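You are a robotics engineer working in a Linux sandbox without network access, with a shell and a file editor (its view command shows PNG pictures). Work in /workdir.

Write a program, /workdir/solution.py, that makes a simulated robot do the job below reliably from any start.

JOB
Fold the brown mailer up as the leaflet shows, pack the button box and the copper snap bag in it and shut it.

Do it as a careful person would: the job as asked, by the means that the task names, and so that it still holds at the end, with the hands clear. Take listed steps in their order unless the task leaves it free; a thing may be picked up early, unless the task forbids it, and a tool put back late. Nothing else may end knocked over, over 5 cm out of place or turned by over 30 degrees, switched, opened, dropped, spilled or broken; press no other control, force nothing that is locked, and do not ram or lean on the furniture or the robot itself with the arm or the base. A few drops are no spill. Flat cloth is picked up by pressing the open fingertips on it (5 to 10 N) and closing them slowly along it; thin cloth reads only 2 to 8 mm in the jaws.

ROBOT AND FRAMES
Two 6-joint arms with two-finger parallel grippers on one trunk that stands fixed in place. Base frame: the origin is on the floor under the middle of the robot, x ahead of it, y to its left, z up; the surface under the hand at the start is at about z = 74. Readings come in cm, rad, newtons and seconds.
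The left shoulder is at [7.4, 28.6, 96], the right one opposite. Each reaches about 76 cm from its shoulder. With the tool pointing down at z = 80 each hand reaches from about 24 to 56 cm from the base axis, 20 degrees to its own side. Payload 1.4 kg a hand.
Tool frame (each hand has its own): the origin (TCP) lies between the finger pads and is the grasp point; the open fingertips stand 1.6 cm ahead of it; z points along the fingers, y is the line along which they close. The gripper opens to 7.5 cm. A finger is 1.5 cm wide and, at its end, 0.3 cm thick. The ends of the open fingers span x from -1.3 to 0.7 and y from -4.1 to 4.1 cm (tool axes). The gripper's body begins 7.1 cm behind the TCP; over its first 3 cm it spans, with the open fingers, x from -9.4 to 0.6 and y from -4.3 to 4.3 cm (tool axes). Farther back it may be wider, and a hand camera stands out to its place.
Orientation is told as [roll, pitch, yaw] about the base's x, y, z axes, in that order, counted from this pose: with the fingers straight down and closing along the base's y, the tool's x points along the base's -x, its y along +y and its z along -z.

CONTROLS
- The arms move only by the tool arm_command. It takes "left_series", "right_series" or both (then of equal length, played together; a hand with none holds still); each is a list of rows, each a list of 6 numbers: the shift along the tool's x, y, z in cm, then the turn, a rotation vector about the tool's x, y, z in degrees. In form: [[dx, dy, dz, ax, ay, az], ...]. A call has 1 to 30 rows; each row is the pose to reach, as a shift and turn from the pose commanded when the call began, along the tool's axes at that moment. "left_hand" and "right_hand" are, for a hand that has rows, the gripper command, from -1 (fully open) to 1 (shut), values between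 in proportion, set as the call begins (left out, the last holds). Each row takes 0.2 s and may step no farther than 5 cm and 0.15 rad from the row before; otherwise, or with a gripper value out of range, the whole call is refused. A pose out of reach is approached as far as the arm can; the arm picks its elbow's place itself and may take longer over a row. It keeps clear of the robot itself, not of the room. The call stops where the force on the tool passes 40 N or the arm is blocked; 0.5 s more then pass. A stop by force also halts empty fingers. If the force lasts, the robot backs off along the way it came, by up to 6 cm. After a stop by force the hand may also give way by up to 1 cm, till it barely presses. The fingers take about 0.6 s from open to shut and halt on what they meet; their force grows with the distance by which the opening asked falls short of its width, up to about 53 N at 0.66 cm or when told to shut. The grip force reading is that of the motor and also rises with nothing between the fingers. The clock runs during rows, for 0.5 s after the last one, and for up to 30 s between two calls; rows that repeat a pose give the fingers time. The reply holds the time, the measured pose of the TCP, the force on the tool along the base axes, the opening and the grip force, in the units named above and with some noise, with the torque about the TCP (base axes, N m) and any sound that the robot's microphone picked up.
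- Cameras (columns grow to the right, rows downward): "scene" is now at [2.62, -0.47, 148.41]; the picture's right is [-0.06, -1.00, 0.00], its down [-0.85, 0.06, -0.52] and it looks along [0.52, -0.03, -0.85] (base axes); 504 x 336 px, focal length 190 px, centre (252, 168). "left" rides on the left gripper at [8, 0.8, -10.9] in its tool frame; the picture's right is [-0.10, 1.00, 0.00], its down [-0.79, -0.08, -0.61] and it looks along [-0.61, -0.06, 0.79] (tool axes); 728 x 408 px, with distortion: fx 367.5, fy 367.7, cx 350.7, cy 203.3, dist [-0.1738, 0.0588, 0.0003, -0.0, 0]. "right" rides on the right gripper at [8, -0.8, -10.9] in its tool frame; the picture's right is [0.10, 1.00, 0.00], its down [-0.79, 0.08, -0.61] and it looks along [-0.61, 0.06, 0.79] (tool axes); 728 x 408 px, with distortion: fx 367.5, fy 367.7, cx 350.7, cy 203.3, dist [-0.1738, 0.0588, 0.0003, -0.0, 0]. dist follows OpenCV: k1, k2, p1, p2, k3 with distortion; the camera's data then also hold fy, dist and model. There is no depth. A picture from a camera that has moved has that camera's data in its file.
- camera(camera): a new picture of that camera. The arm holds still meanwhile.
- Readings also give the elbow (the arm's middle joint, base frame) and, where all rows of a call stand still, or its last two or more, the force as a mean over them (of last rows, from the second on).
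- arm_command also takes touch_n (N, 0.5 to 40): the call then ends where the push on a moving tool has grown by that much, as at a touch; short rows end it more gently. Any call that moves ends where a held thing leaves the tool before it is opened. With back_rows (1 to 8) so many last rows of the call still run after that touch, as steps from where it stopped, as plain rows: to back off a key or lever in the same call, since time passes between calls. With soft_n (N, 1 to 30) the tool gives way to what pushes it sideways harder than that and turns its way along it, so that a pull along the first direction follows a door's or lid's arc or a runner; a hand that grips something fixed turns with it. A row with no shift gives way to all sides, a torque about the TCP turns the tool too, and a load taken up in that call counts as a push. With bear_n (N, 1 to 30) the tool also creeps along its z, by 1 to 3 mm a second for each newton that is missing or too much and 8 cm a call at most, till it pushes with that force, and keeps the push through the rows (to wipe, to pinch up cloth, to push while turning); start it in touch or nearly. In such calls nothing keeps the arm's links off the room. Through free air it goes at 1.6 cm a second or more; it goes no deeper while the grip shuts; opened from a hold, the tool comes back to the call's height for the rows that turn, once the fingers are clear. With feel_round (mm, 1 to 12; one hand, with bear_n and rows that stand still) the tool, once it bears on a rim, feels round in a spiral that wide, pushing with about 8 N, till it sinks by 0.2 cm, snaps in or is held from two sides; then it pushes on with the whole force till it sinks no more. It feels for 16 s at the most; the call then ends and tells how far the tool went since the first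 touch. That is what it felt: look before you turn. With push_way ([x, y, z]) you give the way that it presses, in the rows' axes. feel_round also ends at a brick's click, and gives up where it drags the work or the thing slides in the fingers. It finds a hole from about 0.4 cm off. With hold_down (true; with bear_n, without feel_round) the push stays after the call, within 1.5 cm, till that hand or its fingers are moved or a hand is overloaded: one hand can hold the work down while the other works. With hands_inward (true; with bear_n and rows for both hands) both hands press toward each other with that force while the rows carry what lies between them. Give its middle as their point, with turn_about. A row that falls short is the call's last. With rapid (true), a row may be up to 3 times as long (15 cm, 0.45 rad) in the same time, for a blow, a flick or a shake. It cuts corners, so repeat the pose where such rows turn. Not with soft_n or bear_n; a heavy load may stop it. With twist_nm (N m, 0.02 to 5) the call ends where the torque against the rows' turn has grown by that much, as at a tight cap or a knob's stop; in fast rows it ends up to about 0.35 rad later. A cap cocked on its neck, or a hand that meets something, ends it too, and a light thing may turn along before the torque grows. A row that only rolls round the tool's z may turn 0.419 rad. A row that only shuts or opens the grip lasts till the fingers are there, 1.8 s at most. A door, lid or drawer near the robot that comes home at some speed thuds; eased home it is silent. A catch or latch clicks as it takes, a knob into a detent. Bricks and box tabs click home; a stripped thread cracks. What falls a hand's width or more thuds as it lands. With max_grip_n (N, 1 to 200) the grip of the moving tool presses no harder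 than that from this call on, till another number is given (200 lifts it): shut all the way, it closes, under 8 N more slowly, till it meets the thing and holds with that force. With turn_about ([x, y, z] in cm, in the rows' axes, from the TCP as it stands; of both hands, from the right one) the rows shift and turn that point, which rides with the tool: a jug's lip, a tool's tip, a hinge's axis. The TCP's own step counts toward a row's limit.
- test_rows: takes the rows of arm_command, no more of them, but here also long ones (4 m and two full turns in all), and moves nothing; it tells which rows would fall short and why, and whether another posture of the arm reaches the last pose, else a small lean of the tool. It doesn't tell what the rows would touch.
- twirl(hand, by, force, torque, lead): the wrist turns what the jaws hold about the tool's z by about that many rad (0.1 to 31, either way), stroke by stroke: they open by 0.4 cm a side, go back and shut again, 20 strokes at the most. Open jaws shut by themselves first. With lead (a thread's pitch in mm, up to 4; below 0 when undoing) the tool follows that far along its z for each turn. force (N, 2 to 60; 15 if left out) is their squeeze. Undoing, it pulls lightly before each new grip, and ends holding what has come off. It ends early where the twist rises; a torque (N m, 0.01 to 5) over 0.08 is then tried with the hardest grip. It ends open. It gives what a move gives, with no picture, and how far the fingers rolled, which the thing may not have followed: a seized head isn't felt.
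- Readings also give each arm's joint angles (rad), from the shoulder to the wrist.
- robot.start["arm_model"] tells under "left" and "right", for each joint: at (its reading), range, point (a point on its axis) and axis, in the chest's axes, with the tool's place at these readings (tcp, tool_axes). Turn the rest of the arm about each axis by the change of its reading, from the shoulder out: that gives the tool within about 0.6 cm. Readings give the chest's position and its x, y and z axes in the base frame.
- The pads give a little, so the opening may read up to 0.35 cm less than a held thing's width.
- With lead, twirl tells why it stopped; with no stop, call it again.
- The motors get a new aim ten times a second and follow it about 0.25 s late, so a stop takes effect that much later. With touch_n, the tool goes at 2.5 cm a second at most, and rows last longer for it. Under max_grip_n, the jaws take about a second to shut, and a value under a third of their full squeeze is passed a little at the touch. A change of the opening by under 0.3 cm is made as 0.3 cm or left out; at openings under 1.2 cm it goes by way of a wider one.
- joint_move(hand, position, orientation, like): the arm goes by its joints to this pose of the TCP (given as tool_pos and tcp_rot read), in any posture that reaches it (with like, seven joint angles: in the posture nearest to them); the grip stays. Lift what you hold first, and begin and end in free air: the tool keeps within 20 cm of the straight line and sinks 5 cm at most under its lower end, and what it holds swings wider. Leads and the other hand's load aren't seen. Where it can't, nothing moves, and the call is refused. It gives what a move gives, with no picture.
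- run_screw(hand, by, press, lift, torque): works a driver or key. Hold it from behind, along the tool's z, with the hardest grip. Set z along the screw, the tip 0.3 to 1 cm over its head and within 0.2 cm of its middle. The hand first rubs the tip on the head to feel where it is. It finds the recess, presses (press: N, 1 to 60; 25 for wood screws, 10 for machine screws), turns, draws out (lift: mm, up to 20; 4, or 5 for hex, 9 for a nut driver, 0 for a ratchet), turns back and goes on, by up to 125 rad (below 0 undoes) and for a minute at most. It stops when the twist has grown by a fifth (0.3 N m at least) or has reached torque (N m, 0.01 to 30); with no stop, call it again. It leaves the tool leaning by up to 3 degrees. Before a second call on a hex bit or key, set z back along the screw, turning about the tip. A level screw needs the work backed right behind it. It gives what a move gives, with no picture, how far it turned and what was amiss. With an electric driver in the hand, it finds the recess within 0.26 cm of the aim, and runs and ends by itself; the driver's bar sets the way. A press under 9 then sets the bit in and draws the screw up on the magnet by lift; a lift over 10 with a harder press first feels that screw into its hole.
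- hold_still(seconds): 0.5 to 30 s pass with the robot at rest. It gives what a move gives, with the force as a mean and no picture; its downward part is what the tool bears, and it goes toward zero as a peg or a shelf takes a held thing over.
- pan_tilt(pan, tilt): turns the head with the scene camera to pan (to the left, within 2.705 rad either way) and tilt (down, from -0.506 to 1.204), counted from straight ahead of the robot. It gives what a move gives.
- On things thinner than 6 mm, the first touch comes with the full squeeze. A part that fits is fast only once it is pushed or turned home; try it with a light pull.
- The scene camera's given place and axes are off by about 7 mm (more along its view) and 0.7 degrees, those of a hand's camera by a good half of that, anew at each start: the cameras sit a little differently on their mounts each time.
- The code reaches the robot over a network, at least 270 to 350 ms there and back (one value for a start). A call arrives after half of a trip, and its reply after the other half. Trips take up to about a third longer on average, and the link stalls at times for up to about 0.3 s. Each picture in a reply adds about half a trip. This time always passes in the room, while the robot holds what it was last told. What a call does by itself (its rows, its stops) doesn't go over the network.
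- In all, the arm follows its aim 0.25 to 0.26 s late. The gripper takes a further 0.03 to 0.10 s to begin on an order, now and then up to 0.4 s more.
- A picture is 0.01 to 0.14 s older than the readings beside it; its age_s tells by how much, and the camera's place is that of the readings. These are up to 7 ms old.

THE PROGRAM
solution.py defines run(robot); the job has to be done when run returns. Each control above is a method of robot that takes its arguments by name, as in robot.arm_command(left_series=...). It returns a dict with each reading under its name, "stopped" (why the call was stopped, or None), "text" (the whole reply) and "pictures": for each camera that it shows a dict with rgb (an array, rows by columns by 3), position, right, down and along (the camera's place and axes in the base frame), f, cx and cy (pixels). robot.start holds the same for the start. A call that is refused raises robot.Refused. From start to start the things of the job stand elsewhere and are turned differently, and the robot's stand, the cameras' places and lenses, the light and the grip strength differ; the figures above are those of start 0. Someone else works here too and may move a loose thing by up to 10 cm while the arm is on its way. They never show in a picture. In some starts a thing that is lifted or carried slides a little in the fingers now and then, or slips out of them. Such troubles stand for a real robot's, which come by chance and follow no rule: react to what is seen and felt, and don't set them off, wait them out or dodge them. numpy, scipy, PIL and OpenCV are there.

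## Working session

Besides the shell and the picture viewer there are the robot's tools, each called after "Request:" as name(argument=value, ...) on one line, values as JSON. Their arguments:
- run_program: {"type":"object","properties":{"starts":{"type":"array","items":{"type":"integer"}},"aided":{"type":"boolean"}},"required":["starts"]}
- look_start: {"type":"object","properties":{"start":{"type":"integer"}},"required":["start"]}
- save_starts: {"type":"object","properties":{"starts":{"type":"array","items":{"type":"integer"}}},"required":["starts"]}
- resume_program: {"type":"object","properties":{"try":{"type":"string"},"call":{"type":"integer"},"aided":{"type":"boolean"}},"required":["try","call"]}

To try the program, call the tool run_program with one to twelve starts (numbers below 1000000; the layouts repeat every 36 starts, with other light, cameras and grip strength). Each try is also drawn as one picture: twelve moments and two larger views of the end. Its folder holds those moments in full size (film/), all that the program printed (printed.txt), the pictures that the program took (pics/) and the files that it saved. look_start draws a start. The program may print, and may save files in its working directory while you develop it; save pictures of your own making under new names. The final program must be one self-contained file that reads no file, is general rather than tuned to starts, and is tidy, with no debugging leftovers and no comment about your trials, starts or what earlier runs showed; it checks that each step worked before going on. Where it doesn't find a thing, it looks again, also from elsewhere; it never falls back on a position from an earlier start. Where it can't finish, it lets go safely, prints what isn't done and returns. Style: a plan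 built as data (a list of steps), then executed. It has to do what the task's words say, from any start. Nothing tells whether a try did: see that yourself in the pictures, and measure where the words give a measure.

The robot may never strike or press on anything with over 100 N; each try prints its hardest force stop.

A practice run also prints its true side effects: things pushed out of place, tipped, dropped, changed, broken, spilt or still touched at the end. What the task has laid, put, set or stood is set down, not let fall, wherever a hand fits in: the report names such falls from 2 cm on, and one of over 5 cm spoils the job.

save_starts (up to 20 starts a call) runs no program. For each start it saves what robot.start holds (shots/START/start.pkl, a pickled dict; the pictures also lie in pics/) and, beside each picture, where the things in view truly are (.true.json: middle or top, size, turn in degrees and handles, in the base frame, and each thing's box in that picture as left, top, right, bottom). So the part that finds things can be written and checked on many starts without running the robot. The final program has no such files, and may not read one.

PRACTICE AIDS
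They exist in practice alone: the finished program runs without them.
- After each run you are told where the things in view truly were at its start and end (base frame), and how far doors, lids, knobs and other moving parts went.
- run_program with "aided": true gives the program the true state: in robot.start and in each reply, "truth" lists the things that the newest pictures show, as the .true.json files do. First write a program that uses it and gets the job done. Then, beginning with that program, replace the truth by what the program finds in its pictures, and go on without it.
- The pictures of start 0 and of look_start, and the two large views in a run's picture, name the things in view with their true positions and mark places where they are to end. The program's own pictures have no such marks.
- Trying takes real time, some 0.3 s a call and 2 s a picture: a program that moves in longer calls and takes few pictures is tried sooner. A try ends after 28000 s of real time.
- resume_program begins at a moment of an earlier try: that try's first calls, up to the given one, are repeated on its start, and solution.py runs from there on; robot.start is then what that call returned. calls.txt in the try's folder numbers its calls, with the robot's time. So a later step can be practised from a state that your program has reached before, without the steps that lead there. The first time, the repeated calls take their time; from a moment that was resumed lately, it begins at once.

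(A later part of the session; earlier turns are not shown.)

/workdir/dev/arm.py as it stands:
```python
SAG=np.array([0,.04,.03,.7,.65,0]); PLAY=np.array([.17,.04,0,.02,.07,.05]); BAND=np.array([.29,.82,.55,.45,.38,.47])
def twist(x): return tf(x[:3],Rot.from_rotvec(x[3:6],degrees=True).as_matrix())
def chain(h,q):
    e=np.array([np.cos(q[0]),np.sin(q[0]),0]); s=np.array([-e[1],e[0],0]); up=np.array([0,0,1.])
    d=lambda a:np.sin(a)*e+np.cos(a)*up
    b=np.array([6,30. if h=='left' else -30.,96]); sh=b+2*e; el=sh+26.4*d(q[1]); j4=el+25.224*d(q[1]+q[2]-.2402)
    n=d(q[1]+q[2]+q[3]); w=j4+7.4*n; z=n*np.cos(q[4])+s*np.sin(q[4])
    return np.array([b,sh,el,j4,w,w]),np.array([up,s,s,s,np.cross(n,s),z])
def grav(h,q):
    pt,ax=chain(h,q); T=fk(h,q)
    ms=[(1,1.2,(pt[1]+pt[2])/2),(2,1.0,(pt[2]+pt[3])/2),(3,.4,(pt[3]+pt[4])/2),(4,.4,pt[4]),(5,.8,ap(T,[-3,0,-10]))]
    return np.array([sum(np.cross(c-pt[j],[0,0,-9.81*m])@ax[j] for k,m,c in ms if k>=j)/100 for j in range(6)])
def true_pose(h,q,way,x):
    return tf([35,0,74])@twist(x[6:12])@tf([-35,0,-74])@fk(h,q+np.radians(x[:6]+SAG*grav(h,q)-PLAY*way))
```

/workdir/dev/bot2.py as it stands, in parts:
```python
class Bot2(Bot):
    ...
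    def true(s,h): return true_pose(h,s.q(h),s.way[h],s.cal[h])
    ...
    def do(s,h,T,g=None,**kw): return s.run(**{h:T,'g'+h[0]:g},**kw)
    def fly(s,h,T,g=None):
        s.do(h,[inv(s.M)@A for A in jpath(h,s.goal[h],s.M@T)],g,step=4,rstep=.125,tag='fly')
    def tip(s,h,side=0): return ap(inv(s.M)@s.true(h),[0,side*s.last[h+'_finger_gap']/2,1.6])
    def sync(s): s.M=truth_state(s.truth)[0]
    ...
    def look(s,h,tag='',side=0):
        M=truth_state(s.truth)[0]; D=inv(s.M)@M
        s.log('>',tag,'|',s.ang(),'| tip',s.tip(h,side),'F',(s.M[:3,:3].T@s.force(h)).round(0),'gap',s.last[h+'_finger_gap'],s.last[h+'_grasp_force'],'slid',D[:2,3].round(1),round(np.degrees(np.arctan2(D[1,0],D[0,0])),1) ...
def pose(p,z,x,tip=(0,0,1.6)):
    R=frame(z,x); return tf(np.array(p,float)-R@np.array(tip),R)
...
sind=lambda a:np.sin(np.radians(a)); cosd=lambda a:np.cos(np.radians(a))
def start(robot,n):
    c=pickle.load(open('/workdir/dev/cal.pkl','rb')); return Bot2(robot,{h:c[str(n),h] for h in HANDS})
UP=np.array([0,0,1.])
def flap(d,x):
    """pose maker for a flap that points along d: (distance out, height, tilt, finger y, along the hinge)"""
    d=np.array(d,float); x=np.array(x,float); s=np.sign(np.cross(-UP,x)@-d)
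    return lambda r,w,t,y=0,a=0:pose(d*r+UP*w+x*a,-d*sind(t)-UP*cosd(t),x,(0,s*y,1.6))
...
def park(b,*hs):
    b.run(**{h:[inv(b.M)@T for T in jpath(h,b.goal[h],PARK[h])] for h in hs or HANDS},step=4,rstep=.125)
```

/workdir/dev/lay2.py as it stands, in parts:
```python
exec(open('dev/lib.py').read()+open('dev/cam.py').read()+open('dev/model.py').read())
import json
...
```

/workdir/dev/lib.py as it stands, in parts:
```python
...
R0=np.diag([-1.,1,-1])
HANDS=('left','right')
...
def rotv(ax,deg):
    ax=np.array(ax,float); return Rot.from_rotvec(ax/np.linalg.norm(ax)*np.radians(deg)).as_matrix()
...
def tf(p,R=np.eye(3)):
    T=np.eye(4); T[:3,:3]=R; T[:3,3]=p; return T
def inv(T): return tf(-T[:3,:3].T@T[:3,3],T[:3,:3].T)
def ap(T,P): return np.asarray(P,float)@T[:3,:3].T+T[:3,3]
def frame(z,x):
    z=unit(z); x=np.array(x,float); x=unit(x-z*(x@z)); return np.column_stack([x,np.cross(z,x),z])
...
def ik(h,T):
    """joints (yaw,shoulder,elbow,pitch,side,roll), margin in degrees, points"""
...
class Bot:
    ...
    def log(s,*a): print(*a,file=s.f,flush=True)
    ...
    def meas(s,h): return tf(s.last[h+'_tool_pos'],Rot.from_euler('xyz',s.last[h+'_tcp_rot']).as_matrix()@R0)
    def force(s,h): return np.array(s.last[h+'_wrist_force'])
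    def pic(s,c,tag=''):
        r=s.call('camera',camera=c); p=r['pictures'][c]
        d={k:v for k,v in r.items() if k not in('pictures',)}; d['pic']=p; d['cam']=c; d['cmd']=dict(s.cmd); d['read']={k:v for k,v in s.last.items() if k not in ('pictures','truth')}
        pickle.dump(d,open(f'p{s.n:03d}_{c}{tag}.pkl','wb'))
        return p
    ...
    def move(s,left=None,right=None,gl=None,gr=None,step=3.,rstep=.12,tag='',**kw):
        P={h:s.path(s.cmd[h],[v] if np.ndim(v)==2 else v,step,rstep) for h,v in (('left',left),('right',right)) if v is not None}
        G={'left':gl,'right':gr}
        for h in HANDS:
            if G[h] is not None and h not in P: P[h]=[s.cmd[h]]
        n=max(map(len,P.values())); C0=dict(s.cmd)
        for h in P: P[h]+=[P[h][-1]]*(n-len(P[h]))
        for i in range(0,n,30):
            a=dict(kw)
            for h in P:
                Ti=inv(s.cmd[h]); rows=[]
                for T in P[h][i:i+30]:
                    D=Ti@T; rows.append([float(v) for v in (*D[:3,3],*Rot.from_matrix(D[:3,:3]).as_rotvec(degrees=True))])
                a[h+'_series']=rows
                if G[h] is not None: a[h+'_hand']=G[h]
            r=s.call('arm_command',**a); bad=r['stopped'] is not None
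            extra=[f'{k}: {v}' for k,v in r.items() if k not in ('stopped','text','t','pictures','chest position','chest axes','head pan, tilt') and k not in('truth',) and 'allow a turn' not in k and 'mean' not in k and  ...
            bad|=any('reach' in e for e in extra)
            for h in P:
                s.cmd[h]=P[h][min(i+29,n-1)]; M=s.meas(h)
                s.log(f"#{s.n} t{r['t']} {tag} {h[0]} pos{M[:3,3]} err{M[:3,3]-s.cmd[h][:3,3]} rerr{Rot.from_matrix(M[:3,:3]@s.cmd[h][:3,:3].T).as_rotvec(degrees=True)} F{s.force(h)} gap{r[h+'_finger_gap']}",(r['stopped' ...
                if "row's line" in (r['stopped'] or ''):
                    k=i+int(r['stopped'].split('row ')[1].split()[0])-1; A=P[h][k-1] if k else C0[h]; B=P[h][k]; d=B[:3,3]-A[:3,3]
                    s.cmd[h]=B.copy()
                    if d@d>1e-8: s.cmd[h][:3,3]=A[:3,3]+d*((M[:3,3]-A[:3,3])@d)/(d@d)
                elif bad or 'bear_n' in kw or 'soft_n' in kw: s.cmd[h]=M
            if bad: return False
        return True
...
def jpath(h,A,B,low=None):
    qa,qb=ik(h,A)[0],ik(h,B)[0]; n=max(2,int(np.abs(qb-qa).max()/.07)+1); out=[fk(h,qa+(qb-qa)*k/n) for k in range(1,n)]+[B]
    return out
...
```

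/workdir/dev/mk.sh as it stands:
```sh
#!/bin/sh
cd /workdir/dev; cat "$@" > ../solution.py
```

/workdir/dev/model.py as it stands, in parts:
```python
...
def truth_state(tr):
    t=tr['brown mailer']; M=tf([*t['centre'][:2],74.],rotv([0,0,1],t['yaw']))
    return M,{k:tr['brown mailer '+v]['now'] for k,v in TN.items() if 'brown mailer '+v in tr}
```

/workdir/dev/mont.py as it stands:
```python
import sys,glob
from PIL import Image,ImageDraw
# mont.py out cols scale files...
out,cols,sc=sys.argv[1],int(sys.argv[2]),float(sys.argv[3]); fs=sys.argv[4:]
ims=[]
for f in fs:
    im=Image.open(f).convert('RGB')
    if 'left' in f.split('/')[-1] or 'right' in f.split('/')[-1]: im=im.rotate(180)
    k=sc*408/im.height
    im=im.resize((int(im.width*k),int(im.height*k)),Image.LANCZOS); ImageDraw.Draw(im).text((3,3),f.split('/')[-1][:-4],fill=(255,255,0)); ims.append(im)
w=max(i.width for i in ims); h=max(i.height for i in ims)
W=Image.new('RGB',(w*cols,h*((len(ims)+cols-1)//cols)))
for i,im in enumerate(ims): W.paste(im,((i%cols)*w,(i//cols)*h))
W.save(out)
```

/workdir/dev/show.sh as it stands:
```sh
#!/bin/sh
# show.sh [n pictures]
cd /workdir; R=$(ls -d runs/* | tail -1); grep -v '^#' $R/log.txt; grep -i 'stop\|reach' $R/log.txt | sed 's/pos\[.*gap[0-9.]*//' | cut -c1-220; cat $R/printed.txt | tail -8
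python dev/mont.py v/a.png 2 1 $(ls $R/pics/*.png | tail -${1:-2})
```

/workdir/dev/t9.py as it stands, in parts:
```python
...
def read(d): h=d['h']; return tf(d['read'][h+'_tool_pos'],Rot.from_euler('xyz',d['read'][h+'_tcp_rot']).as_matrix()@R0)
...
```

```bash
sh /workdir/dev/show.sh 2
```

```text
> pair (((-13.25, -5.45), (-0.7, -0.7)), ((7.4, 21), (0.8, 0.6))) 37.50670549658145
>  |  | tip [32.79 17.31 73.97] F [-5.  6.  9.] gap 0.0 41.2 slid [36.   1.3] -105.0
>  |  | tip [ 55.09 -13.06  74.07] F [ 3. -2.  1.] gap 0.0 46.4 slid [36.   1.3] -105.0
>  |  | tip [34.62 17.68 73.73] F [-18.  -1.   6.] gap 0.0 41.3 slid [35.1  1.8] -110.0
>  |  | tip [ 45.58 -17.7   74.11] F [ 6.  1. -2.] gap 0.0 46.2 slid [35.1  1.8] -110.0
>  |  | tip [44.45 16.03 73.75] F [-14.   7.  12.] gap 0.0 41.4 slid [38.7  1. ] -130.0
>  |  | tip [ 33.01 -14.48  74.09] F [5. 1. 0.] gap 0.0 46.4 slid [38.7  1. ] -130.0
> at [41.5  0.4] -140.0
> hold |  | tip [0.06 1.   0.01] F [-1. -6. 12.] gap 0.0 41.3 slid [0.1 1. ] -1.0
LIMIT fly right -113.81744212031467 [ 136.61   34.95 -113.82   -0.79   74.36   85.93]
LIMIT  right -112.24401666803837 [ 136.28   32.11 -108.67    2.     74.22   85.92]
> down |  | tip [ 4.35 24.95 -0.95] F [-1.  1. -2.] gap 7.49 0.0 slid [0.  1.1] -1.0
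LIMIT  right -102.79290030473456 [134.25  32.16 -85.69   2.44  73.93  87.99]
> pushed 15 1.5 |  | tip [ 3.17 25.07  0.21] F [3. 3. 3.] gap 7.49 0.1 slid [0.  1.1] -1.0
LIMIT  right -119.57276513553171 [ 136.08   34.48 -119.57   -3.96   68.06   85.22]
> 7 |  | tip [ 3.94 22.74  2.34] F [ 1. -0. -1.] gap 7.49 0.0 slid [0.  1.1] -1.0
LIMIT  right -138.4946591810718 [ 137.3    35.51 -138.49   -7.54   64.81   83.42]
> 11 |  | tip [ 4.09 22.51  1.83] F [ 0. -1. -2.] gap 7.49 0.0 slid [0.  1.1] -1.0
LIMIT  right -131.936962729845 [ 137.79   36.36 -131.94   -2.48   74.39   84.73]
> free |  | tip [ 3.71 24.13  3.63] F [-7.  3. -3.] gap 7.49 0.0 slid [0.  1.1] -1.0
LIMIT fly right -163.2141128840339 [ 140.57   34.17 -163.21   -6.51   66.38   81.35]
LIMIT  right -158.93095622920373 [ 140.57   31.45 -158.93   -3.86   66.24   81.26]
> down |  | tip [ 6.57 23.21  2.78] F [11. -7. -3.] gap 7.49 0.1 slid [0. 0.] -0.0
LIMIT  right -122.5626653512845 [ 137.8    31.52 -122.56   -2.82   65.56   84.15]
> pushed 25 2.5 |  | tip [ 6.49 23.49  2.86] F [ 3. -3.  0.] gap 7.49 0.0 slid [0. 0.] -0.0
LIMIT  right -157.3880208712298 [ 139.18   33.2  -157.39   -9.5    60.12   80.7 ]
> 7 |  | tip [ 6.09 22.89  2.34] F [ 8. -5.  1.] gap 7.49 0.0 slid [0. 0.] -0.0
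LIMIT  right -176.35124943341503 [ 140.33   33.9  -176.35  -13.29   57.13   78.46]
> 11 |  | tip [ 6.56 21.84  1.71] F [-2.  1. -0.] gap 7.49 0.0 slid [0. 0.] -0.0
LIMIT  right -182.44366454359957 [ 141.68   35.53 -182.44   -8.28   66.52   80.12]
> free |  | tip [ 6.59 21.88  1.71] F [ 5. -4. -0.] gap 7.49 0.0 slid [0. 0.] -0.0
LIMIT fly right -116.36988287872899 [ 137.92   34.93 -116.37   -0.85   74.42   85.62]
LIMIT  right -114.7880120889618 [ 137.6    32.16 -111.22    1.94   74.42   85.7 ]
> down |  | tip [ 4.1  24.98  0.24] F [-6.  3.  4.] gap 7.49 0.0 slid [0.1 0.1] -0.0
LIMIT  right -105.59852125940617 [134.68  32.17 -78.61   2.56  74.01  88.67]
> pushed 15 2.5 |  | tip [ 3.14 22.86  0.26] F [ 7. -3.  2.] gap 7.49 0.0 slid [-0.   0.1] 1.0
LIMIT  right -111.82369856543718 [ 136.53   34.39 -111.82   -3.68   67.97   85.79]
> 7 |  | tip [ 3.24 22.29  0.8 ] F [ 0. -1. -2.] gap 7.49 0.0 slid [-0.   0.1] 1.0
LIMIT  right -130.42698644735896 [ 137.77   35.36 -130.43   -7.18   64.69   83.97]
> 11 |  | tip [ 4.16 21.74  1.29] F [-6.  4. -2.] gap 7.49 0.0 slid [0.  0.2] 1.0
LIMIT  right -134.6025678096512 [ 139.09   36.34 -134.6    -2.53   74.45   84.43]
> free |  | tip [ 4.9  22.73  1.9 ] F [-4.  2. -3.] gap 7.49 0.1 slid [0.  0.2] 1.0
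#16 t42.0  r   right hand out of reach, approached as far as the arm can: row 2 (row 2: joint 4 at its end (1 is at the shoulder); short by 0.8 cm and 0.035 rad)
#17 t43.6  r   right hand out of reach, approached as far as the arm can: row 3 (row 3: joint 4 at its end (1 is at the shoulder); short by 0.6 cm and 0.017 rad)
#18 t44.9 fly r   right hand out of reach, approached as far as the arm can: row 2 (row 2: joint 4 at its end (1 is at the shoulder); short by 0.5 cm and 0.035 rad)
#19 t46.1  r   right hand out of reach, approached as far as the arm can: row 1 (row 1: joint 4 at its end (1 is at the shoulder); short by 0.6 cm and 0.017 rad)
#20 t47.4  r   right hand out of reach, approached as far as the arm can: row 1 (row 1: joint 4 at its end (1 is at the shoulder); short by 0.4 cm and 0.017 rad)
#21 t48.5  r   right hand out of reach, approached as far as the arm can: row 1 (row 1: joint 4 at its end (1 is at the shoulder); short by 0.8 cm and 0.017 rad)
#22 t49.8  r   right hand out of reach, approached as far as the arm can: row 2 (row 2: joint 4 at its end (1 is at the shoulder); short by 1.0 cm and 0.087 rad)
#23 t50.9  r   right hand out of reach, approached as far as the arm can: row 1 (row 1: joint 4 at its end (1 is at the shoulder); short by 0.6 cm and 0.017 rad)
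#27 t58.1  r   right hand out of reach, approached as far as the arm can: row 3 (row 3: joint 4 at its end (1 is at the shoulder); short by 1.0 cm and 0.052 rad)
#28 t59.2  r   right hand out of reach, approached as far as the arm can: row 1 (row 1: joint 4 at its end (1 is at the shoulder); short by 0.5 cm and 0.035 rad)
#29 t60.5  r   right hand out of reach, approached as far as the arm can: row 2 (row 2: joint 4 at its end (1 is at the shoulder); short by 1.1 cm and 0.017 rad)
```

```bash
cd /workdir; cat > dev/e10.py <<'E'
def run(robot):
    b=start(robot,31); h='right'
    b.M=tf([36,-18,74])
    def probe(tag,z,x,g,y):
        R=lambda w:pose([0,0,w],z,x,(0,y,1.6)); b.fly(h,R(2.2),g); out=[]
        for w in (.7,.4,.1,-.2,-.5,-.9):
            b.do(h,R(w),step=.5); out.append(ap(inv(b.M)@b.true(h),[0,y,1.6])[2])
        b.log('>',tag,np.array(out),b.force(h).round(0)); b.do(h,R(2.2))
    for t in (0,15,30,-15,-30):
        probe(f'pitch {t}',[sind(t),0,-cosd(t)],[-1,0,0],1,0)
    for t in (20,40,55,65):
        probe(f'side {t}',[0,sind(t),-cosd(t)],[-1,0,0],1,0)
    for t in (20,40,55,70):
        probe(f'open {t}',[0,sind(t),-cosd(t)],[-1,0,0],-1,-3.75)
E
sh dev/mk.sh lib.py model.py arm.py bot2.py e10.py
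```

```text
(no output)
```

Request:
run_program(starts=[31])

```text
start 31: the program ran to its end; ended at 146 s after 104 calls; force stops 0; side effects: none; picture: runs/028_start31/film.png
truly, at the start (base frame, cm): brown mailer middle [46.1, 10.5, 74.1], turned 17.0 degrees; button box middle [44.4, -37.6, 74.9], turned -140.0 degrees; brown mailer inside top [46.0, 10.9, 74.3], turned 17.0 degrees; copper snap bag middle [41.7, 44.8, 74.9], turned 41.0 degrees; knurled mast rod middle [31.5, -51.0, 81.0], turned -90.0 degrees; plain mast rod middle [31.5, -56.5, 81.0], turned -90.0 degrees; teal thread cone middle [41.5, -49.2, 79.6], turned 120.0 degrees; peg block middle [31.5, -56.0, 75.2], turned -90.0 degrees; brown mailer left lid wing middle [31.8, 23.1, 74.1], turned to 0.0 degrees (shut 90.0, open 0.0); orange thread cone middle [41.5, -58.5, 79.6], turned -20.0 degrees; brown mailer left back ear middle [33.5, 15.0, 74.1], turned to 0.0 degrees (shut 90.0, open 0.0); black thumb nut middle [31.5, -61.5, 76.1], turned -90.0 degrees; brown mailer lid middle [41.3, 26.0, 74.1], turned to -0.0 degrees (shut 90.0, open 0.0); brown mailer tuck flap middle [39.1, 33.3, 74.1], turned to -0.0 degrees (shut 90.0, open 0.0); purple thread cone middle [51.0, -49.2, 79.6], turned 50.0 degrees; brown mailer back wall middle [43.7, 18.3, 74.1], turned to -0.0 degrees (shut 90.0, open 0.0)
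truly, at the end (base frame, cm): brown mailer middle [46.1, 10.5, 74.1], turned 17.0 degrees; button box middle [44.4, -37.6, 74.9], turned -140.0 degrees; brown mailer inside top [46.0, 10.9, 74.3], turned 17.0 degrees; copper snap bag middle [41.7, 44.8, 74.9], turned 41.0 degrees; brown mailer left front ear middle [38.2, -0.4, 74.1], turned to -0.0 degrees (shut 90.0, open 0.0); brown mailer front wall middle [48.5, 2.7, 74.1], turned to 0.0 degrees (shut 90.0, open 0.0); brown mailer left inner wall middle [28.3, 5.0, 74.1], turned to -0.0 degrees (shut 90.0, open 0.0); brown mailer left wall top middle [31.5, 6.0, 74.1], turned to -0.0 degrees (shut 90.0, open 0.0); brown mailer left outer wall middle [34.7, 7.0, 74.1], turned to -0.0 degrees (shut 90.0, open 0.0); brown mailer left lid wing middle [31.8, 23.1, 74.1], turned to 0.0 degrees (shut 90.0, open 0.0); brown mailer left back ear middle [33.5, 15.0, 74.1], turned to 0.0 degrees (shut 90.0, open 0.0); brown mailer lid middle [41.3, 26.0, 74.1], turned to -0.0 degrees (shut 90.0, open 0.0); brown mailer tuck flap middle [39.1, 33.3, 74.1], turned to -0.0 degrees (shut 90.0, open 0.0); brown mailer back wall middle [43.7, 18.3, 74.1], turned to -0.0 degrees (shut 90.0, open 0.0); teal thread cone middle [41.5, -49.2, 79.6], turned 120.0 degrees; brown mailer right lid wing middle [50.8, 28.9, 74.1], turned to 0.0 degrees (shut 90.0, open 0.0)
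truly, parts that move: brown mailer left lid wing turns from 90 (shut) to 0 (open) degrees: 0 at the start, 0 to 0 on the way, 0 at the end; brown mailer left back ear turns from 90 (shut) to 0 (open) degrees: 0 at the start, 0 to 0 on the way, 0 at the end; brown mailer lid turns from 90 (shut) to 0 (open) degrees: -0 at the start, -0 to -0 on the way, -0 at the end; brown mailer tuck flap turns from 90 (shut) to 0 (open) degrees: -0 at the start, -0 to -0 on the way, -0 at the end; brown mailer back wall turns from 90 (shut) to 0 (open) degrees: -0 at the start, -0 to -0 on the way, -0 at the end; brown mailer left front ear turns from 90 (shut) to 0 (open) degrees: -0 at the start, -0 to -0 on the way, -0 at the end; brown mailer left inner wall turns from 90 (shut) to 0 (open) degrees: -0 at the start, -0 to -0 on the way, -0 at the end; brown mailer left wall top turns from 90 (shut) to 0 (open) degrees: -0 at the start, -0 to -0 on the way, -0 at the end
```

```bash
sh /workdir/dev/show.sh 1 2>&1 | head -30
```

```text
> pitch 0 [ 0.49  0.21  0.04  0.02 -0.   -0.02] [ 0. -1.  8.]
> pitch 15 [0.49 0.24 0.22 0.2  0.19 0.16] [-5. -3. 15.]
> pitch 30 [0.49 0.37 0.35 0.31 0.29 0.28] [-9. -3. 24.]
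> pitch -15 [0.66 0.31 0.21 0.19 0.16 0.13] [-1. -1.  8.]
> pitch -30 [0.78 0.36 0.32 0.32 0.3  0.29] [-2. -0.  6.]
> side 20 [0.58 0.32 0.09 0.07 0.05 0.02] [-2. -2. 10.]
> side 40 [0.53 0.26 0.1  0.1  0.1  0.08] [-4. -3.  8.]
> side 55 [0.61 0.26 0.11 0.07 0.07 0.04] [-5.  0.  8.]
> side 65 [0.58 0.26 0.23 0.23 0.25 0.31] [-1.  0.  6.]
> open 20 [0.49 0.21 0.14 0.11 0.11 0.07] [-4. -2. 10.]
> open 40 [0.58 0.26 0.19 0.16 0.16 0.13] [-2. -2. 10.]
> open 55 [0.73 0.27 0.2  0.19 0.17 0.16] [ 0. -3.  7.]
> open 70 [0.62 0.26 0.21 0.19 0.19 0.13] [-4. -0.  8.]
```

```bash
cd /workdir; cat >> dev/bot2.py <<'E'
def yaw(M): return np.degrees(np.arctan2(M[1,0],M[0,0]))
def wrap(a): return (a+180)%360-180
def low(p,z,x):
    """closed fingers with their lowest corner at height p[2]"""
    R=frame(z,x); return pose(np.array(p,float)+UP*(.65*abs(R[2,0])+.17*abs(R[2,1])),z,x)
def height(b,h):
    T=inv(b.M)@b.true(h); return ap(T,[0,0,1.6])[2]-.65*abs(T[2,0])-.17*abs(T[2,1])
E
cat > dev/e9.py <<'E'
def spin(b,h,pivot,at,da):
    o='left' if h=='right' else 'right'; b.sync(); M0=b.M; b.M=tf([0,0,74]); W=inv(b.M)@M0
    c=ap(W,[*pivot,0]); a=ap(W,[*at,0]); s=1 if h=='left' else -1
    H=lambda w:low(c+UP*w,[.25,.35*s,-1],[-1,0,0])
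    P=lambda k,w:low(c+rotv(UP,k)@(a-c)+UP*w,[0,-.1*s,-1],[-1,0,0])
    b.run(**{o:jpath(o,b.goal[o],b.M@H(3)) and [inv(b.M)@T for T in jpath(o,b.goal[o],b.M@H(3))],h:[inv(b.M)@T for T in jpath(h,b.goal[h],b.M@P(0,3))]},gl=1,gr=1,step=4,rstep=.125)
    b.run(**{o:H(-.5),h:P(0,-.3)},step=.8); z=height(b,h); b.log('> touch',z,height(b,o),b.force(o))
    for k0 in np.arange(0,1,.25):
        b.do(h,[P(da*k,z+.08) for k in np.linspace(k0,k0+.25,5)],step=2.5); M1=truth_state(b.truth)[0]
        b.log('> at',height(b,h)-z,b.tip(h)[:2]-(inv(b.M)@b.goal[h]@[0,0,1.6,1])[:2],b.force(h),'card',M1[:2,3],yaw(M1))
    b.run(**{o:H(3),h:P(da*.97,3)})
def run(robot):
    b=start(robot,21)
    park(b); b.pic('scene')
    spin(b,'right',(0,-3),(18,6.6),-80)
    park(b); b.pic('scene'); b.sync()
    h='right'; R=flap([0,1,0],[1,0,0]); F=flap([0,-1,0],[1,0,0])
    b.fly('left',F(0,3,20),1); b.do('left',F(0,-2.5,20),step=1); b.look('left','hold')
    for t,d in ((15,1.5),(25,2.5),(15,2.5)):
        b.fly(h,R(27.6,2.5,t,-3.75),-1); b.do(h,R(27.6,-.1,t,-3.75),step=.7); b.look(h,'down',-1)
        b.do(h,R(26.75-d,.0,t,-3.75),step=.6); b.look(h,f'pushed {t} {d}',-1)
        A=lambda a:R(5.17+(21.58-d)*cosd(a),(21.58-d)*sind(a),t+a,-3.75)
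        b.do(h,[A(a) for a in (2,4,7)],step=3); b.look(h,'7',-1)
        b.do(h,[A(a) for a in (9,11)],step=3); b.look(h,'11',-1)
        b.do(h,R(29,4,t,-3.75)); b.look(h,'free',-1); b.sync()
E
sh dev/mk.sh lib.py model.py arm.py bot2.py e9.py
```

```text
(no output)
```

Request:
run_program(starts=[21], aided=true)

```text
start 21: the program ran to its end; ended at 61 s after 31 calls; force stops 0; side effects: order box is still touched; picture: runs/029_start21/film.png
truly, at the start (base frame, cm): brown mailer middle [36.0, 1.3, 74.1], turned -105.0 degrees; button box middle [47.9, -27.6, 74.9], turned 140.0 degrees; brown mailer inside top [36.4, 1.2, 74.3], turned -105.0 degrees; copper snap bag middle [57.6, 23.5, 74.9], turned 25.0 degrees; brown mailer right inner wall middle [31.2, -16.7, 74.1], turned to -0.0 degrees (shut 90.0, open 0.0); brown mailer right wall top middle [32.1, -13.5, 74.1], turned to -0.0 degrees (shut 90.0, open 0.0); brown mailer right outer wall middle [32.9, -10.2, 74.1], turned to -0.0 degrees (shut 90.0, open 0.0); brown mailer right back ear middle [41.0, -11.2, 74.1], turned to 0.0 degrees (shut 90.0, open 0.0); brown mailer right front ear middle [25.4, -7.0, 74.1], turned to -0.0 degrees (shut 90.0, open 0.0); brown mailer right lid wing middle [49.1, -12.5, 74.1], turned to 0.0 degrees (shut 90.0, open 0.0); brown mailer back wall middle [43.9, -0.8, 74.1], turned to -0.0 degrees (shut 90.0, open 0.0); brown mailer front wall middle [28.1, 3.4, 74.1], turned to 0.0 degrees (shut 90.0, open 0.0); brown mailer lid middle [51.7, -2.9, 74.1], turned to -0.0 degrees (shut 90.0, open 0.0); brown mailer tuck flap middle [59.1, -4.8, 74.1], turned to -0.0 degrees (shut 90.0, open 0.0); brown mailer left back ear middle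 [46.5, 9.6, 74.1], turned to 0.0 degrees (shut 90.0, open 0.0); brown mailer left outer wall middle [39.0, 12.8, 74.1], turned to -0.0 degrees (shut 90.0, open 0.0)
truly, at the end (base frame, cm): brown mailer middle [33.8, -1.5, 74.1], turned -156.0 degrees; button box middle [46.9, -29.0, 74.9], turned 179.0 degrees; brown mailer inside top [33.9, -1.8, 74.3], turned -156.0 degrees; copper snap bag middle [57.6, 23.5, 74.9], turned 25.0 degrees; brown mailer tuck flap middle [43.4, -23.4, 74.2], turned to -0.0 degrees (shut 90.0, open 0.0); brown mailer back wall middle [37.1, -9.0, 74.1], turned to 0.0 degrees (shut 90.0, open 0.0); brown mailer front wall middle [30.5, 6.0, 74.2], turned to 0.1 degrees (shut 90.0, open 0.0); brown mailer lid middle [40.3, -16.4, 74.2], turned to -0.0 degrees (shut 90.0, open 0.0); brown mailer left outer wall middle [44.7, 3.3, 74.2], turned to 0.0 degrees (shut 90.0, open 0.0); brown mailer right outer wall middle [22.9, -6.2, 74.1], turned to 0.0 degrees (shut 90.0, open 0.0); brown mailer left back ear middle [46.9, -4.5, 74.2], turned to 0.1 degrees (shut 90.0, open 0.0); brown mailer left front ear middle [40.4, 10.2, 74.2], turned to 0.1 degrees (shut 90.0, open 0.0); brown mailer right back ear middle [27.2, -13.2, 74.2], turned to 0.1 degrees (shut 90.0, open 0.0); brown mailer right front ear middle [20.7, 1.6, 74.2], turned to 0.1 degrees (shut 90.0, open 0.0); brown mailer left lid wing middle [49.4, -12.4, 74.2], turned to 0.0 degrees (shut 90.0, open 0.0); brown mailer left wall top middle [47.8, 4.7, 74.2], turned to -0.0 degrees (shut 90.0, open 0.0)
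truly, parts that move: brown mailer right inner wall turns from 90 (shut) to 0 (open) degrees: -0 at the start, -0.9 to -0 on the way, -0.9 at the end; brown mailer right wall top turns from 90 (shut) to 0 (open) degrees: -0 at the start, -1.5 to -0 on the way, -1.3 at the end; brown mailer right outer wall turns from 90 (shut) to 0 (open) degrees: -0 at the start, -0 to -0 on the way, 0 at the end; brown mailer right back ear turns from 90 (shut) to 0 (open) degrees: 0 at the start, 0 to 0.1 on the way, 0.1 at the end; brown mailer right front ear turns from 90 (shut) to 0 (open) degrees: -0 at the start, -0 to 0.1 on the way, 0.1 at the end; brown mailer right lid wing turns from 90 (shut) to 0 (open) degrees: 0 at the start, 0 to 0 on the way, 0 at the end; brown mailer back wall turns from 90 (shut) to 0 (open) degrees: -0 at the start, -0 to -0 on the way, 0 at the end; brown mailer front wall turns from 90 (shut) to 0 (open) degrees: 0 at the start, 0 to 0.1 on the way, 0.1 at the end
```

```bash
sh /workdir/dev/show.sh 2
```

```text
> touch -0.13855622652046562 0.010344007573377077 [-1.   3.1  7.6]
> at 0.10320139290331826 [0.81 0.03] [ 3.9  0.  -2. ] card [35.3  0.2] -119.0
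> at 0.08295543745632458 [0. 0.] [ 3.3  0.3 -1.8] card [34.5 -0.4] -134.0
> at 0.37339564957049554 [0. 0.] [ 1.8  0.4 -2.4] card [33.5 -0.8] -156.0
> at 0.20517943944263478 [0. 0.] [-1.2 -3.1  2.3] card [33.5 -0.8] -156.0
> hold | topR=-1 innerR=-1 | tip [-0.32  1.06  0.03] F [ 1. -6. 11.] gap 0.0 41.0 slid [-0.1  0.6] 0.0
> down | topR=-1 innerR=-1 | tip [-0.33 27.18  0.2 ] F [ 0. -0.  3.] gap 7.49 0.0 slid [-0.   0.7] 0.0
> pushed 15 1.5 | topR=-1 innerR=-1 | tip [-0.49 25.83  0.26] F [-4.  4.  0.] gap 7.49 0.1 slid [-0.   0.7] 0.0
> 7 | topR=-1 innerR=-1 | tip [-0.26 24.81  2.38] F [ 3. -2. -1.] gap 7.49 0.0 slid [-0.   0.7] 0.0
> 11 | topR=-1 innerR=-1 | tip [-0.34 24.6   3.9 ] F [ 2. -2.  0.] gap 7.49 0.1 slid [-0.   0.7] 0.0
> free | topR=-1 innerR=-1 | tip [-0.16 28.59  3.84] F [-3.  1.  0.] gap 7.49 0.0 slid [-0.   0.7] 0.0
> down | topR=-1 innerR=-1 | tip [-0.38 27.36  1.6 ] F [ 0.  1. 10.] gap 7.49 0.0 slid [0. 0.] 0.0
> pushed 25 2.5 | topR=-1 innerR=-1 | tip [-0.52 24.57  0.3 ] F [-4.  5.  0.] gap 7.49 0.0 slid [0. 0.] 0.0
> 7 | topR=-1 innerR=-1 | tip [-0.21 23.8   2.13] F [ 6. -4.  1.] gap 7.49 0.0 slid [0. 0.] 0.0
> 11 | topR=-1 innerR=-1 | tip [-0.24 23.63  3.46] F [ 6. -3.  2.] gap 7.49 0.0 slid [0. 0.] 0.0
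> free | topR=-1 innerR=-1 | tip [-0.27 28.66  3.85] F [ 4. -2. -1.] gap 7.49 0.0 slid [0. 0.] 0.0
> down | topR=-1 innerR=-1 | tip [-0.4  27.26  1.56] F [ 2. -0.  9.] gap 7.49 0.0 slid [0. 0.] 0.0
> pushed 15 2.5 | topR=-1 innerR=-1 | tip [-0.54 24.01  0.41] F [-2.  1.  0.] gap 7.49 0.1 slid [0.  0.1] 0.0
> 7 | topR=-1 innerR=-1 | tip [-0.28 23.88  2.43] F [ 2. -1. -2.] gap 7.49 0.0 slid [0.  0.1] 0.0
> 11 | topR=-1 innerR=-1 | tip [-0.45 23.71  3.85] F [ 3. -1. -1.] gap 7.49 0.0 slid [0.  0.1] 0.0
> free | topR=-1 innerR=-1 | tip [-0.4  28.76  3.99] F [-2. -0. -2.] gap 7.49 0.1 slid [0.  0.1] 0.0
#6 t13.2  r   right hand out of reach, approached as far as the arm can: row 5 (row 5: the arm would meet the robot's body; short by 1.4 cm and 0.0 rad)
#7 t15.1  r   right hand out of reach, approached as far as the arm can: row 5 (row 5: the arm would meet the robot's body; short by 0.6 cm and 0.0 rad)
#8 t16.5  r   right hand out of reach, approached as far as the arm can: row 2 (row 2: the arm would meet the robot's body; short by 1.2 cm and 0.0 rad)
#9 t17.6  l   right hand out of reach, approached as far as the arm can: row 1 (row 1: the arm would meet the robot's body; short by 2.0 cm and 0.017 rad)
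#9 t17.6  r   right hand out of reach, approached as far as the arm can: row 1 (row 1: the arm would meet the robot's body; short by 2.0 cm and 0.017 rad)
```

```bash
cd /workdir; cat > dev/t10.py <<'E'
exec(''.join(open('dev/'+f).read() for f in ('lib.py','model.py','arm.py')))
import glob
X=[];Y=[];runs=[]
for f in sorted(glob.glob('runs/0*/p*.pkl')):
    d=pickle.load(open(f,'rb'))
    if 'read' not in d or 'cmd' not in d: continue
    r=d['read']
    for h in HANDS:
        T=tf(r[h+'_tool_pos'],Rot.from_euler('xyz',r[h+'_tcp_rot']).as_matrix()@R0); q=ik(h,T)[0]; qc=ik(h,d['cmd'][h])[0]
        pt,ax=chain(h,q); F=np.array(r[h+'_wrist_force']); Tq=np.array(r[h+'_wrist_torque'])
        tau=np.array([ax[j]@(np.cross(T[:3,3]-pt[j],F)/100+Tq) for j in range(6)])
        X.append(np.degrees(q-qc)); Y.append(tau); runs.append(f.split('/')[1][-2:]+h[0])
X=np.array(X);Y=np.array(Y); runs=np.array(runs); print(len(X))
for key in sorted(set(runs)):
  o=[]
  for j in range(6):
    m=(runs==key)&(abs(X[:,j])<4); x,y=X[m,j],Y[m,j]; w=np.ones(len(x))
    for _ in range(10):
        k=(w*x*y).sum()/(w*x*x).sum(); e=y-k*x; w=1/(1+(e/(1.5*np.median(abs(e))))**2)
    o.append((k,np.median(abs(e))))
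  print(key,np.array(o).T.round(3).tolist())
E
python dev/t10.py; sed -n 1,200p runs/029_start21/log.txt | grep '^#1[2-6] ' | cut -c1-170
```

```text
510
21l [[0.359, -0.261, 1.382, 0.013, 0.086, 0.124], [0.174, 0.203, 0.311, 0.447, 0.11, 0.054]]
21r [[0.402, 0.288, 0.997, 0.252, 0.01, 0.138], [0.158, 0.328, 0.476, 0.373, 0.107, 0.06]]
31l [[0.34, -0.328, 0.896, -0.338, 0.021, 0.059], [0.16, 0.161, 0.369, 0.24, 0.087, 0.055]]
31r [[0.303, -0.291, 1.507, -0.281, 0.29, 0.21], [0.165, 0.176, 0.256, 0.362, 0.094, 0.032]]
t3l [[0.102, 0.032, 1.756, -0.111, -0.029, 0.055], [0.097, 0.14, 0.228, 0.224, 0.063, 0.038]]
t3r [[0.289, -0.34, 0.557, -1.874, -0.025, 0.112], [0.159, 0.226, 0.707, 0.203, 0.085, 0.064]]
#12 t26.9 fly l pos[34.22 -0.37 79.14] err[0.5  0.12 0.99] rerr[ 0.2  -1.49  0.47] F[-0.9  0.9  1.1] gap0.0 
#13 t29.0  l pos[34.39 -0.88 75.37] err[ 1.38 -0.91  3.12] rerr[-2.39 -2.35  0.26] F[-3.4  5.2 10.5] gap0.0 
#14 t33.4 fly r pos[ 43.55 -22.37  78.95] err[-0.11  0.15  0.35] rerr[-0.29  0.04 -0.58] F[-3.4 -1.   1. ] gap7.49 
#15 t35.1  r pos[ 43.52 -22.33  76.71] err[0.6  0.29 1.01] rerr[ 0.12 -0.97 -0.38] F[-0.4 -0.1  3.1] gap7.49 
#16 t36.8  r pos[ 43.1  -20.91  76.74] err[ 0.63 -0.63 -0.16] rerr[-1.58 -0.76  0.09] F[ 5.1 -1.6  0.4] gap7.49 
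```

```bash
cd /workdir; python - <<'E'
s=open('dev/lib.py').read()
s=s.replace("s.cmd[h]=P[h][min(i+29,n-1)]; M=s.meas(h)\n","s.cmd[h]=P[h][min(i+29,n-1)]; M=s.meas(h)\n                with open('rec.pk','ab') as f: pickle.dump((tag,h,s.cmd[h],M,r[h+'_wrist_force'],r[h+'_wrist_torque'],r['stopped']),f)\n")
open('dev/lib.py','w').write(s)
E
cat > dev/e10.py <<'E'
def run(robot):
    b=start(robot,31)
    for h,p,z,x in (('right',[36,-18,74],[0,0,-1],[-1,0,0]),('right',[36,-18,74],[.2,.5,-1],[0,1,0]),('left',[30,38,74],[0,-.5,-1],[-1,0,0])):
        b.M=tf(p); R=lambda x_,y,w:low([x_,y,w],z,x)
        b.fly(h,R(0,0,2),1)
        for t in ((0,0,0),(0,0,-1),(0,0,-2),(0,0,-3),(1,0,-3),(-1,0,-3),(-2,0,-3),(0,1,-3),(0,-1,-3),(0,-2,-2.5),(0,0,-2),(0,0,-1),(0,0,0),(0,0,2)):
            b.do(h,[R(*t)]*1,step=.7,tag='k'); b.move(**{h:[b.cmd[h]]*3},tag='still')
E
sh dev/mk.sh lib.py model.py arm.py bot2.py e10.py
cat > dev/t10.py <<'E'
exec(''.join(open('dev/'+f).read() for f in ('lib.py','model.py','arm.py')))
import glob
f=open(sorted(glob.glob('runs/0*'))[-1]+'/rec.pk','rb'); X=[];Y=[]
while 1:
    try: tag,h,C,T,F,Tq,st=pickle.load(f)
    except EOFError: break
    if tag!='still': continue
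    q=ik(h,T)[0]; qc=ik(h,C)[0]; pt,ax=chain(h,q); F=np.array(F)
    tau=np.array([ax[j]@(np.cross(T[:3,3]-pt[j],F)/100+Tq) for j in range(6)])
    X.append(np.degrees(q-qc)); Y.append(tau); print(h[0],X[-1],tau,F,T[:3,3].round(1))
X=np.array(X);Y=np.array(Y)
for i in range(0,len(X),14): print(np.array([np.polyfit(X[i:i+14,j],Y[i:i+14,j],1) for j in range(6)]).T)
E
```

```text
(no output)
```

Request:
run_program(starts=[31], aided=true)

```text
start 31: the program ran to its end; ended at 135 s after 87 calls; force stops 1, the hardest at 42 N; side effects: none; picture: runs/030_start31/film.png
truly, at the start (base frame, cm): brown mailer middle [46.1, 10.5, 74.1], turned 17.0 degrees; button box middle [44.4, -37.6, 74.9], turned -140.0 degrees; brown mailer inside top [46.0, 10.9, 74.3], turned 17.0 degrees; copper snap bag middle [41.7, 44.8, 74.9], turned 41.0 degrees; knurled mast rod middle [31.5, -51.0, 81.0], turned -90.0 degrees; plain mast rod middle [31.5, -56.5, 81.0], turned -90.0 degrees; teal thread cone middle [41.5, -49.2, 79.6], turned 120.0 degrees; peg block middle [31.5, -56.0, 75.2], turned -90.0 degrees; brown mailer left lid wing middle [31.8, 23.1, 74.1], turned to 0.0 degrees (shut 90.0, open 0.0); orange thread cone middle [41.5, -58.5, 79.6], turned -20.0 degrees; brown mailer left back ear middle [33.5, 15.0, 74.1], turned to 0.0 degrees (shut 90.0, open 0.0); black thumb nut middle [31.5, -61.5, 76.1], turned -90.0 degrees; brown mailer lid middle [41.3, 26.0, 74.1], turned to -0.0 degrees (shut 90.0, open 0.0); brown mailer tuck flap middle [39.1, 33.3, 74.1], turned to -0.0 degrees (shut 90.0, open 0.0); purple thread cone middle [51.0, -49.2, 79.6], turned 50.0 degrees; brown mailer back wall middle [43.7, 18.3, 74.1], turned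 to -0.0 degrees (shut 90.0, open 0.0)
truly, at the end (base frame, cm): brown mailer middle [46.1, 10.5, 74.1], turned 17.0 degrees; button box middle [44.4, -37.6, 74.9], turned -140.0 degrees; brown mailer inside top [46.0, 10.9, 74.3], turned 17.0 degrees; copper snap bag middle [41.7, 44.8, 74.9], turned 41.0 degrees; brown mailer tuck flap middle [39.1, 33.3, 74.1], turned to -0.0 degrees (shut 90.0, open 0.0); brown mailer left lid wing middle [31.8, 23.1, 74.1], turned to 0.0 degrees (shut 90.0, open 0.0); brown mailer lid middle [41.3, 26.0, 74.1], turned to -0.0 degrees (shut 90.0, open 0.0); brown mailer left front ear middle [38.2, -0.4, 74.1], turned to -0.0 degrees (shut 90.0, open 0.0); brown mailer right lid wing middle [50.8, 28.9, 74.1], turned to 0.0 degrees (shut 90.0, open 0.0); brown mailer left back ear middle [33.5, 15.0, 74.1], turned to 0.0 degrees (shut 90.0, open 0.0); brown mailer left inner wall middle [28.3, 5.0, 74.1], turned to -0.0 degrees (shut 90.0, open 0.0); brown mailer back wall middle [43.7, 18.3, 74.1], turned to -0.0 degrees (shut 90.0, open 0.0); brown mailer left wall top middle [31.5, 6.0, 74.1], turned to -0.0 degrees (shut 90.0, open 0.0); brown mailer front wall middle [48.5, 2.7, 74.1], turned to 0.0 degrees (shut 90.0, open 0.0); brown mailer left outer wall middle [34.7, 7.0, 74.1], turned to -0.0 degrees (shut 90.0, open 0.0); brown mailer right back ear middle [54.0, 21.3, 74.1], turned to 0.0 degrees (shut 90.0, open 0.0)
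truly, parts that move: brown mailer left lid wing turns from 90 (shut) to 0 (open) degrees: 0 at the start, 0 to 0 on the way, 0 at the end; brown mailer left back ear turns from 90 (shut) to 0 (open) degrees: 0 at the start, 0 to 0 on the way, 0 at the end; brown mailer lid turns from 90 (shut) to 0 (open) degrees: -0 at the start, -0 to -0 on the way, -0 at the end; brown mailer tuck flap turns from 90 (shut) to 0 (open) degrees: -0 at the start, -0 to -0 on the way, -0 at the end; brown mailer back wall turns from 90 (shut) to 0 (open) degrees: -0 at the start, -0 to -0 on the way, -0 at the end; brown mailer left front ear turns from 90 (shut) to 0 (open) degrees: -0 at the start, -0 to -0 on the way, -0 at the end; brown mailer left inner wall turns from 90 (shut) to 0 (open) degrees: -0 at the start, -0 to -0 on the way, -0 at the end; brown mailer front wall turns from 90 (shut) to 0 (open) degrees: 0 at the start, 0 to 0 on the way, 0 at the end
```

```bash
cd /workdir; python dev/t10.py
```

```text
r [-0.11 -0.87 -0.43  0.72 -0.23 -0.27] [-0.28 -2.04 -1.49 -0.21 -0.07 -0.04] [ 1.8 -0.3  5.5] [ 35.6 -17.6  75.5]
r [-0.15 -2.3  -0.68  2.41 -0.23 -0.32] [ 0.07 -2.29 -0.35  0.88  0.06 -0.06] [-2.2 -0.8  9. ] [ 35.6 -17.6  75.5]
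r [-0.13 -3.76 -0.92  4.2  -0.19 -0.3 ] [-0.24 -4.   -0.38  1.69  0.03 -0.1 ] [-4.3 -2.6 16.1] [ 35.6 -17.6  75.4]
r [-0.1  -5.24 -1.11  5.97 -0.28 -0.27] [ 0.09 -5.93 -1.23  1.96  0.22 -0.06] [-4.8 -1.7 22.5] [ 35.6 -17.6  75.4]
r [ 0.25 -3.92 -1.38  8.19  1.    0.29] [ 0.1  -5.04 -0.79  2.03  0.31 -0.02] [-4.4 -1.4 19.4] [ 35.8 -17.8  75.4]
r [-0.89 -3.46 -1.93  5.15  0.25 -1.05] [-1.15 -5.69 -3.4   0.28 -0.23 -0.14] [ 3.6 -2.6 18. ] [ 35.6 -17.6  75.4]
r [-0.97 -3.9  -1.98  3.56 -0.5  -1.15] [-1.3  -5.95 -3.96 -0.13 -0.34 -0.12] [ 4.6 -2.6 18.2] [ 35.5 -17.6  75.5]
r [-1.   -4.62 -0.92  6.73 -1.13 -1.29] [-1.18 -5.08 -1.31  1.5  -0.38 -0.18] [-1.9 -4.7 18.5] [ 35.6 -17.5  75.4]
r [ 0.71 -3.03 -2.12  6.47  2.02  0.52] [ 0.57 -4.96 -2.78  0.31  0.54  0.15] [ 0.9  2.3 15.5] [ 35.8 -18.   75.4]
r [ 1.14 -2.43 -1.77  3.8   4.04  0.99] [ 0.84 -4.41 -2.88 -0.05  0.71  0.21] [ 1.7  3.5 13.1] [ 35.7 -18.1  75.5]
r [-0.47 -2.21 -0.13  3.58  0.43 -0.62] [-0.32 -1.49  1.09  1.63 -0.05 -0.14] [-5.  -3.2  8.5] [ 35.6 -17.6  75.5]
r [-0.37 -0.5   0.09  1.86  0.28 -0.52] [-0.51 -0.17  0.55  0.52 -0.19 -0.07] [-1.4 -2.2  1.8] [ 35.7 -17.6  75.6]
r [-0.35  1.   -0.15  0.41  0.33 -0.5 ] [-0.13  0.76  0.58  0.07 -0.14 -0.09] [-0.5 -0.8 -2.1] [ 35.9 -17.5  75.7]
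r [-0.32  0.97  0.17 -0.14  0.37 -0.47] [-0.16  0.71  0.48 -0.02 -0.08 -0.09] [-0.2 -0.8 -2.2] [ 35.9 -17.6  77.6]
r [ 0.01 -1.03  0.05  0.67  0.14 -0.25] [ 0.17 -1.15  0.19  0.26  0.59 -0.05] [-2.3 -0.3  6.1] [ 35.3 -18.7  75.8]
r [-0.9  -2.29  0.39  2.27  2.17 -0.28] [-0.89 -2.48  0.91  0.76  0.93 -0.18] [-6.5 -5.6 14.1] [ 35.3 -18.7  75.7]
r [-1.96 -3.33  0.69  4.56  4.28 -0.74] [-2.08 -3.69  1.59  1.24  1.26 -0.21] [-10.3 -10.8  21.5] [ 35.3 -18.8  75.6]
r [-3.04 -4.36  0.61  6.65  6.72 -1.16] [-3.42 -5.07  1.65  1.44  1.62 -0.23] [-12.3 -16.3  28.4] [ 35.3 -18.8  75.6]
r [-3.17 -4.35  1.43  6.59  7.33 -1.09] [-3.72 -5.11  2.12  1.77  1.58 -0.37] [-13.9 -17.9  29.3] [ 35.4 -18.7  75.6]
r [-2.55 -2.89 -0.7   4.19  6.04 -0.81] [-3.42 -3.72  0.11  0.38  0.67 -0.04] [ -5.9 -14.1  18.4] [ 35.3 -18.7  75.6]
r [-2.22 -2.76 -0.8   1.52  5.46 -0.24] [-3.45 -3.86 -0.49 -0.04  0.59  0.04] [ -4.3 -13.7  17.8] [ 35.1 -18.6  75.6]
r [-0.05 -0.01  0.18 -0.04 -0.3  -0.05] [-0.17 -0.47 -0.38 -0.14  0.22  0.05] [ 0.5 -0.4  1.4] [ 35.5 -18.5  75.9]
r [-1.45 -4.04  0.82  2.85  7.72  0.06] [-2.22 -5.09  0.44  0.77  1.95 -0.07] [ -8.4 -10.6  25.3] [ 35.5 -18.6  75.6]
r [ 0.96 -1.32  0.82  0.89  6.5   0.66] [ 1.36 -1.37  0.83  0.58  1.57  0.01] [-4.   3.4  8.5] [ 35.6 -18.9  75.6]
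r [-2.12 -1.55  0.02  2.54  5.28 -1.12] [-3.31 -3.31  0.26  0.47  0.4  -0.12] [ -5.8 -13.7  16.5] [ 35.5 -18.4  75.7]
r [-1.06 -0.44  0.1  -0.09  2.98 -0.36] [-1.83 -1.74 -0.61 -0.12  0.   -0.01] [-0.8 -6.7  7. ] [ 35.5 -18.3  75.7]
r [-0.04  0.74  0.11 -1.47  0.96  0.08] [-0.53 -0.48 -0.99 -0.49 -0.11  0.06] [ 2.2 -1.  -0.1] [ 35.5 -18.3  75.9]
r [ 0.13  1.06  0.69 -0.49 -0.47  0.15] [ 0.1   0.53  0.37  0.07 -0.17 -0.09] [-0.3  0.1 -2. ] [ 35.1 -18.5  77.3]
l [-0.21 -0.76 -0.73  0.96  0.74 -0.26] [-0.01 -0.59 -0.35  0.16 -0.12 -0.14] [0.7 0.  2.4] [29.3 39.4 75.4]
l [-0.05 -2.12 -0.69  2.4   0.33 -0.23] [ 0.26 -2.11 -0.37  1.01 -0.16 -0.13] [-1.4  0.6  9.8] [29.2 39.3 75.1]
l [ 0.36 -3.27 -1.14  4.39 -0.4  -0.28] [ 0.48 -3.31 -0.48  1.66 -0.3  -0.2 ] [-2.5  1.1 15.6] [29.3 39.3 75. ]
l [ 1.01 -3.77 -2.18  7.56 -1.33 -0.18] [ 0.93 -4.83 -1.41  1.88 -0.37 -0.26] [-1.8  3.2 20.8] [29.3 39.4 74.9]
l [ 1.81 -3.56 -0.94  7.66  0.19 -0.16] [ 1.62 -4.18 -0.71  2.09  0.1  -0.16] [-4.3  4.9 19. ] [29.4 39.2 74.9]
l [ 0.24 -2.77 -2.59  6.2  -2.29 -1.36] [ 0.43 -4.58 -3.6   0.06 -0.61 -0.23] [ 5.4  4.  15. ] [29.2 39.4 75. ]
l [-0.06 -3.14 -2.55  4.98 -3.43 -1.85] [ 0.57 -4.84 -3.35  0.46 -0.67 -0.34] [ 4.2  4.  17.5] [28.9 39.4 74.9]
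l [ 0.86 -3.53 -0.81  6.42 -2.68 -1.01] [ 1.1  -4.   -1.21  1.52 -0.31 -0.18] [-1.9  3.6 16.9] [29.2 39.4 74.9]
l [ 1.86 -3.54 -1.77  6.39  1.34 -0.04] [ 2.17 -4.65 -2.85  0.61  0.41 -0.01] [-0.4  8.8 16.9] [29.4 39.1 75. ]
l [ 1.88 -3.33 -2.02  5.43  3.94  0.27] [ 2.77 -4.79 -3.25  0.35  0.97  0.13] [-0.7 11.3 16.9] [29.4 39.  75.1]
l [ 0.08 -2.79 -0.91  4.37 -0.67 -1.32] [ 0.36 -2.82 -0.44  1.43 -0.31 -0.25] [-1.7  0.6 13.2] [29.3 39.3 75. ]
l [ 0.19 -0.08 -0.16  2.05 -0.81 -1.04] [ 0.24 -0.85 -0.87 -0.15 -0.08 -0.03] [1.3 1.4 2.3] [29.3 39.3 75.2]
l [ 0.14  0.66  0.08  0.34 -0.64 -0.82] [ 0.    0.32 -0.35 -0.44 -0.05 -0.01] [ 1.5  0.4 -2.3] [29.5 39.4 75.6]
l [ 0.02  0.66  0.52 -0.69 -0.51 -0.73] [ 0.16  0.47 -0.1  -0.41  0.07  0.01] [ 0.6  0.6 -2.7] [29.5 39.4 77.4]
[[ 0.98  1.17  1.83  0.21  0.21  0.16]
 [-0.07 -0.39  0.6  -0.05 -0.06  0.  ]]
[[ 1.25  1.    1.06  0.23  0.19  0.15]
 [-0.11 -0.75  0.09 -0.01  0.07 -0.03]]
[[ 1.04  1.16  1.14  0.23  0.21  0.12]
 [ 0.19 -0.31 -0.09 -0.21 -0.01 -0.05]]
```

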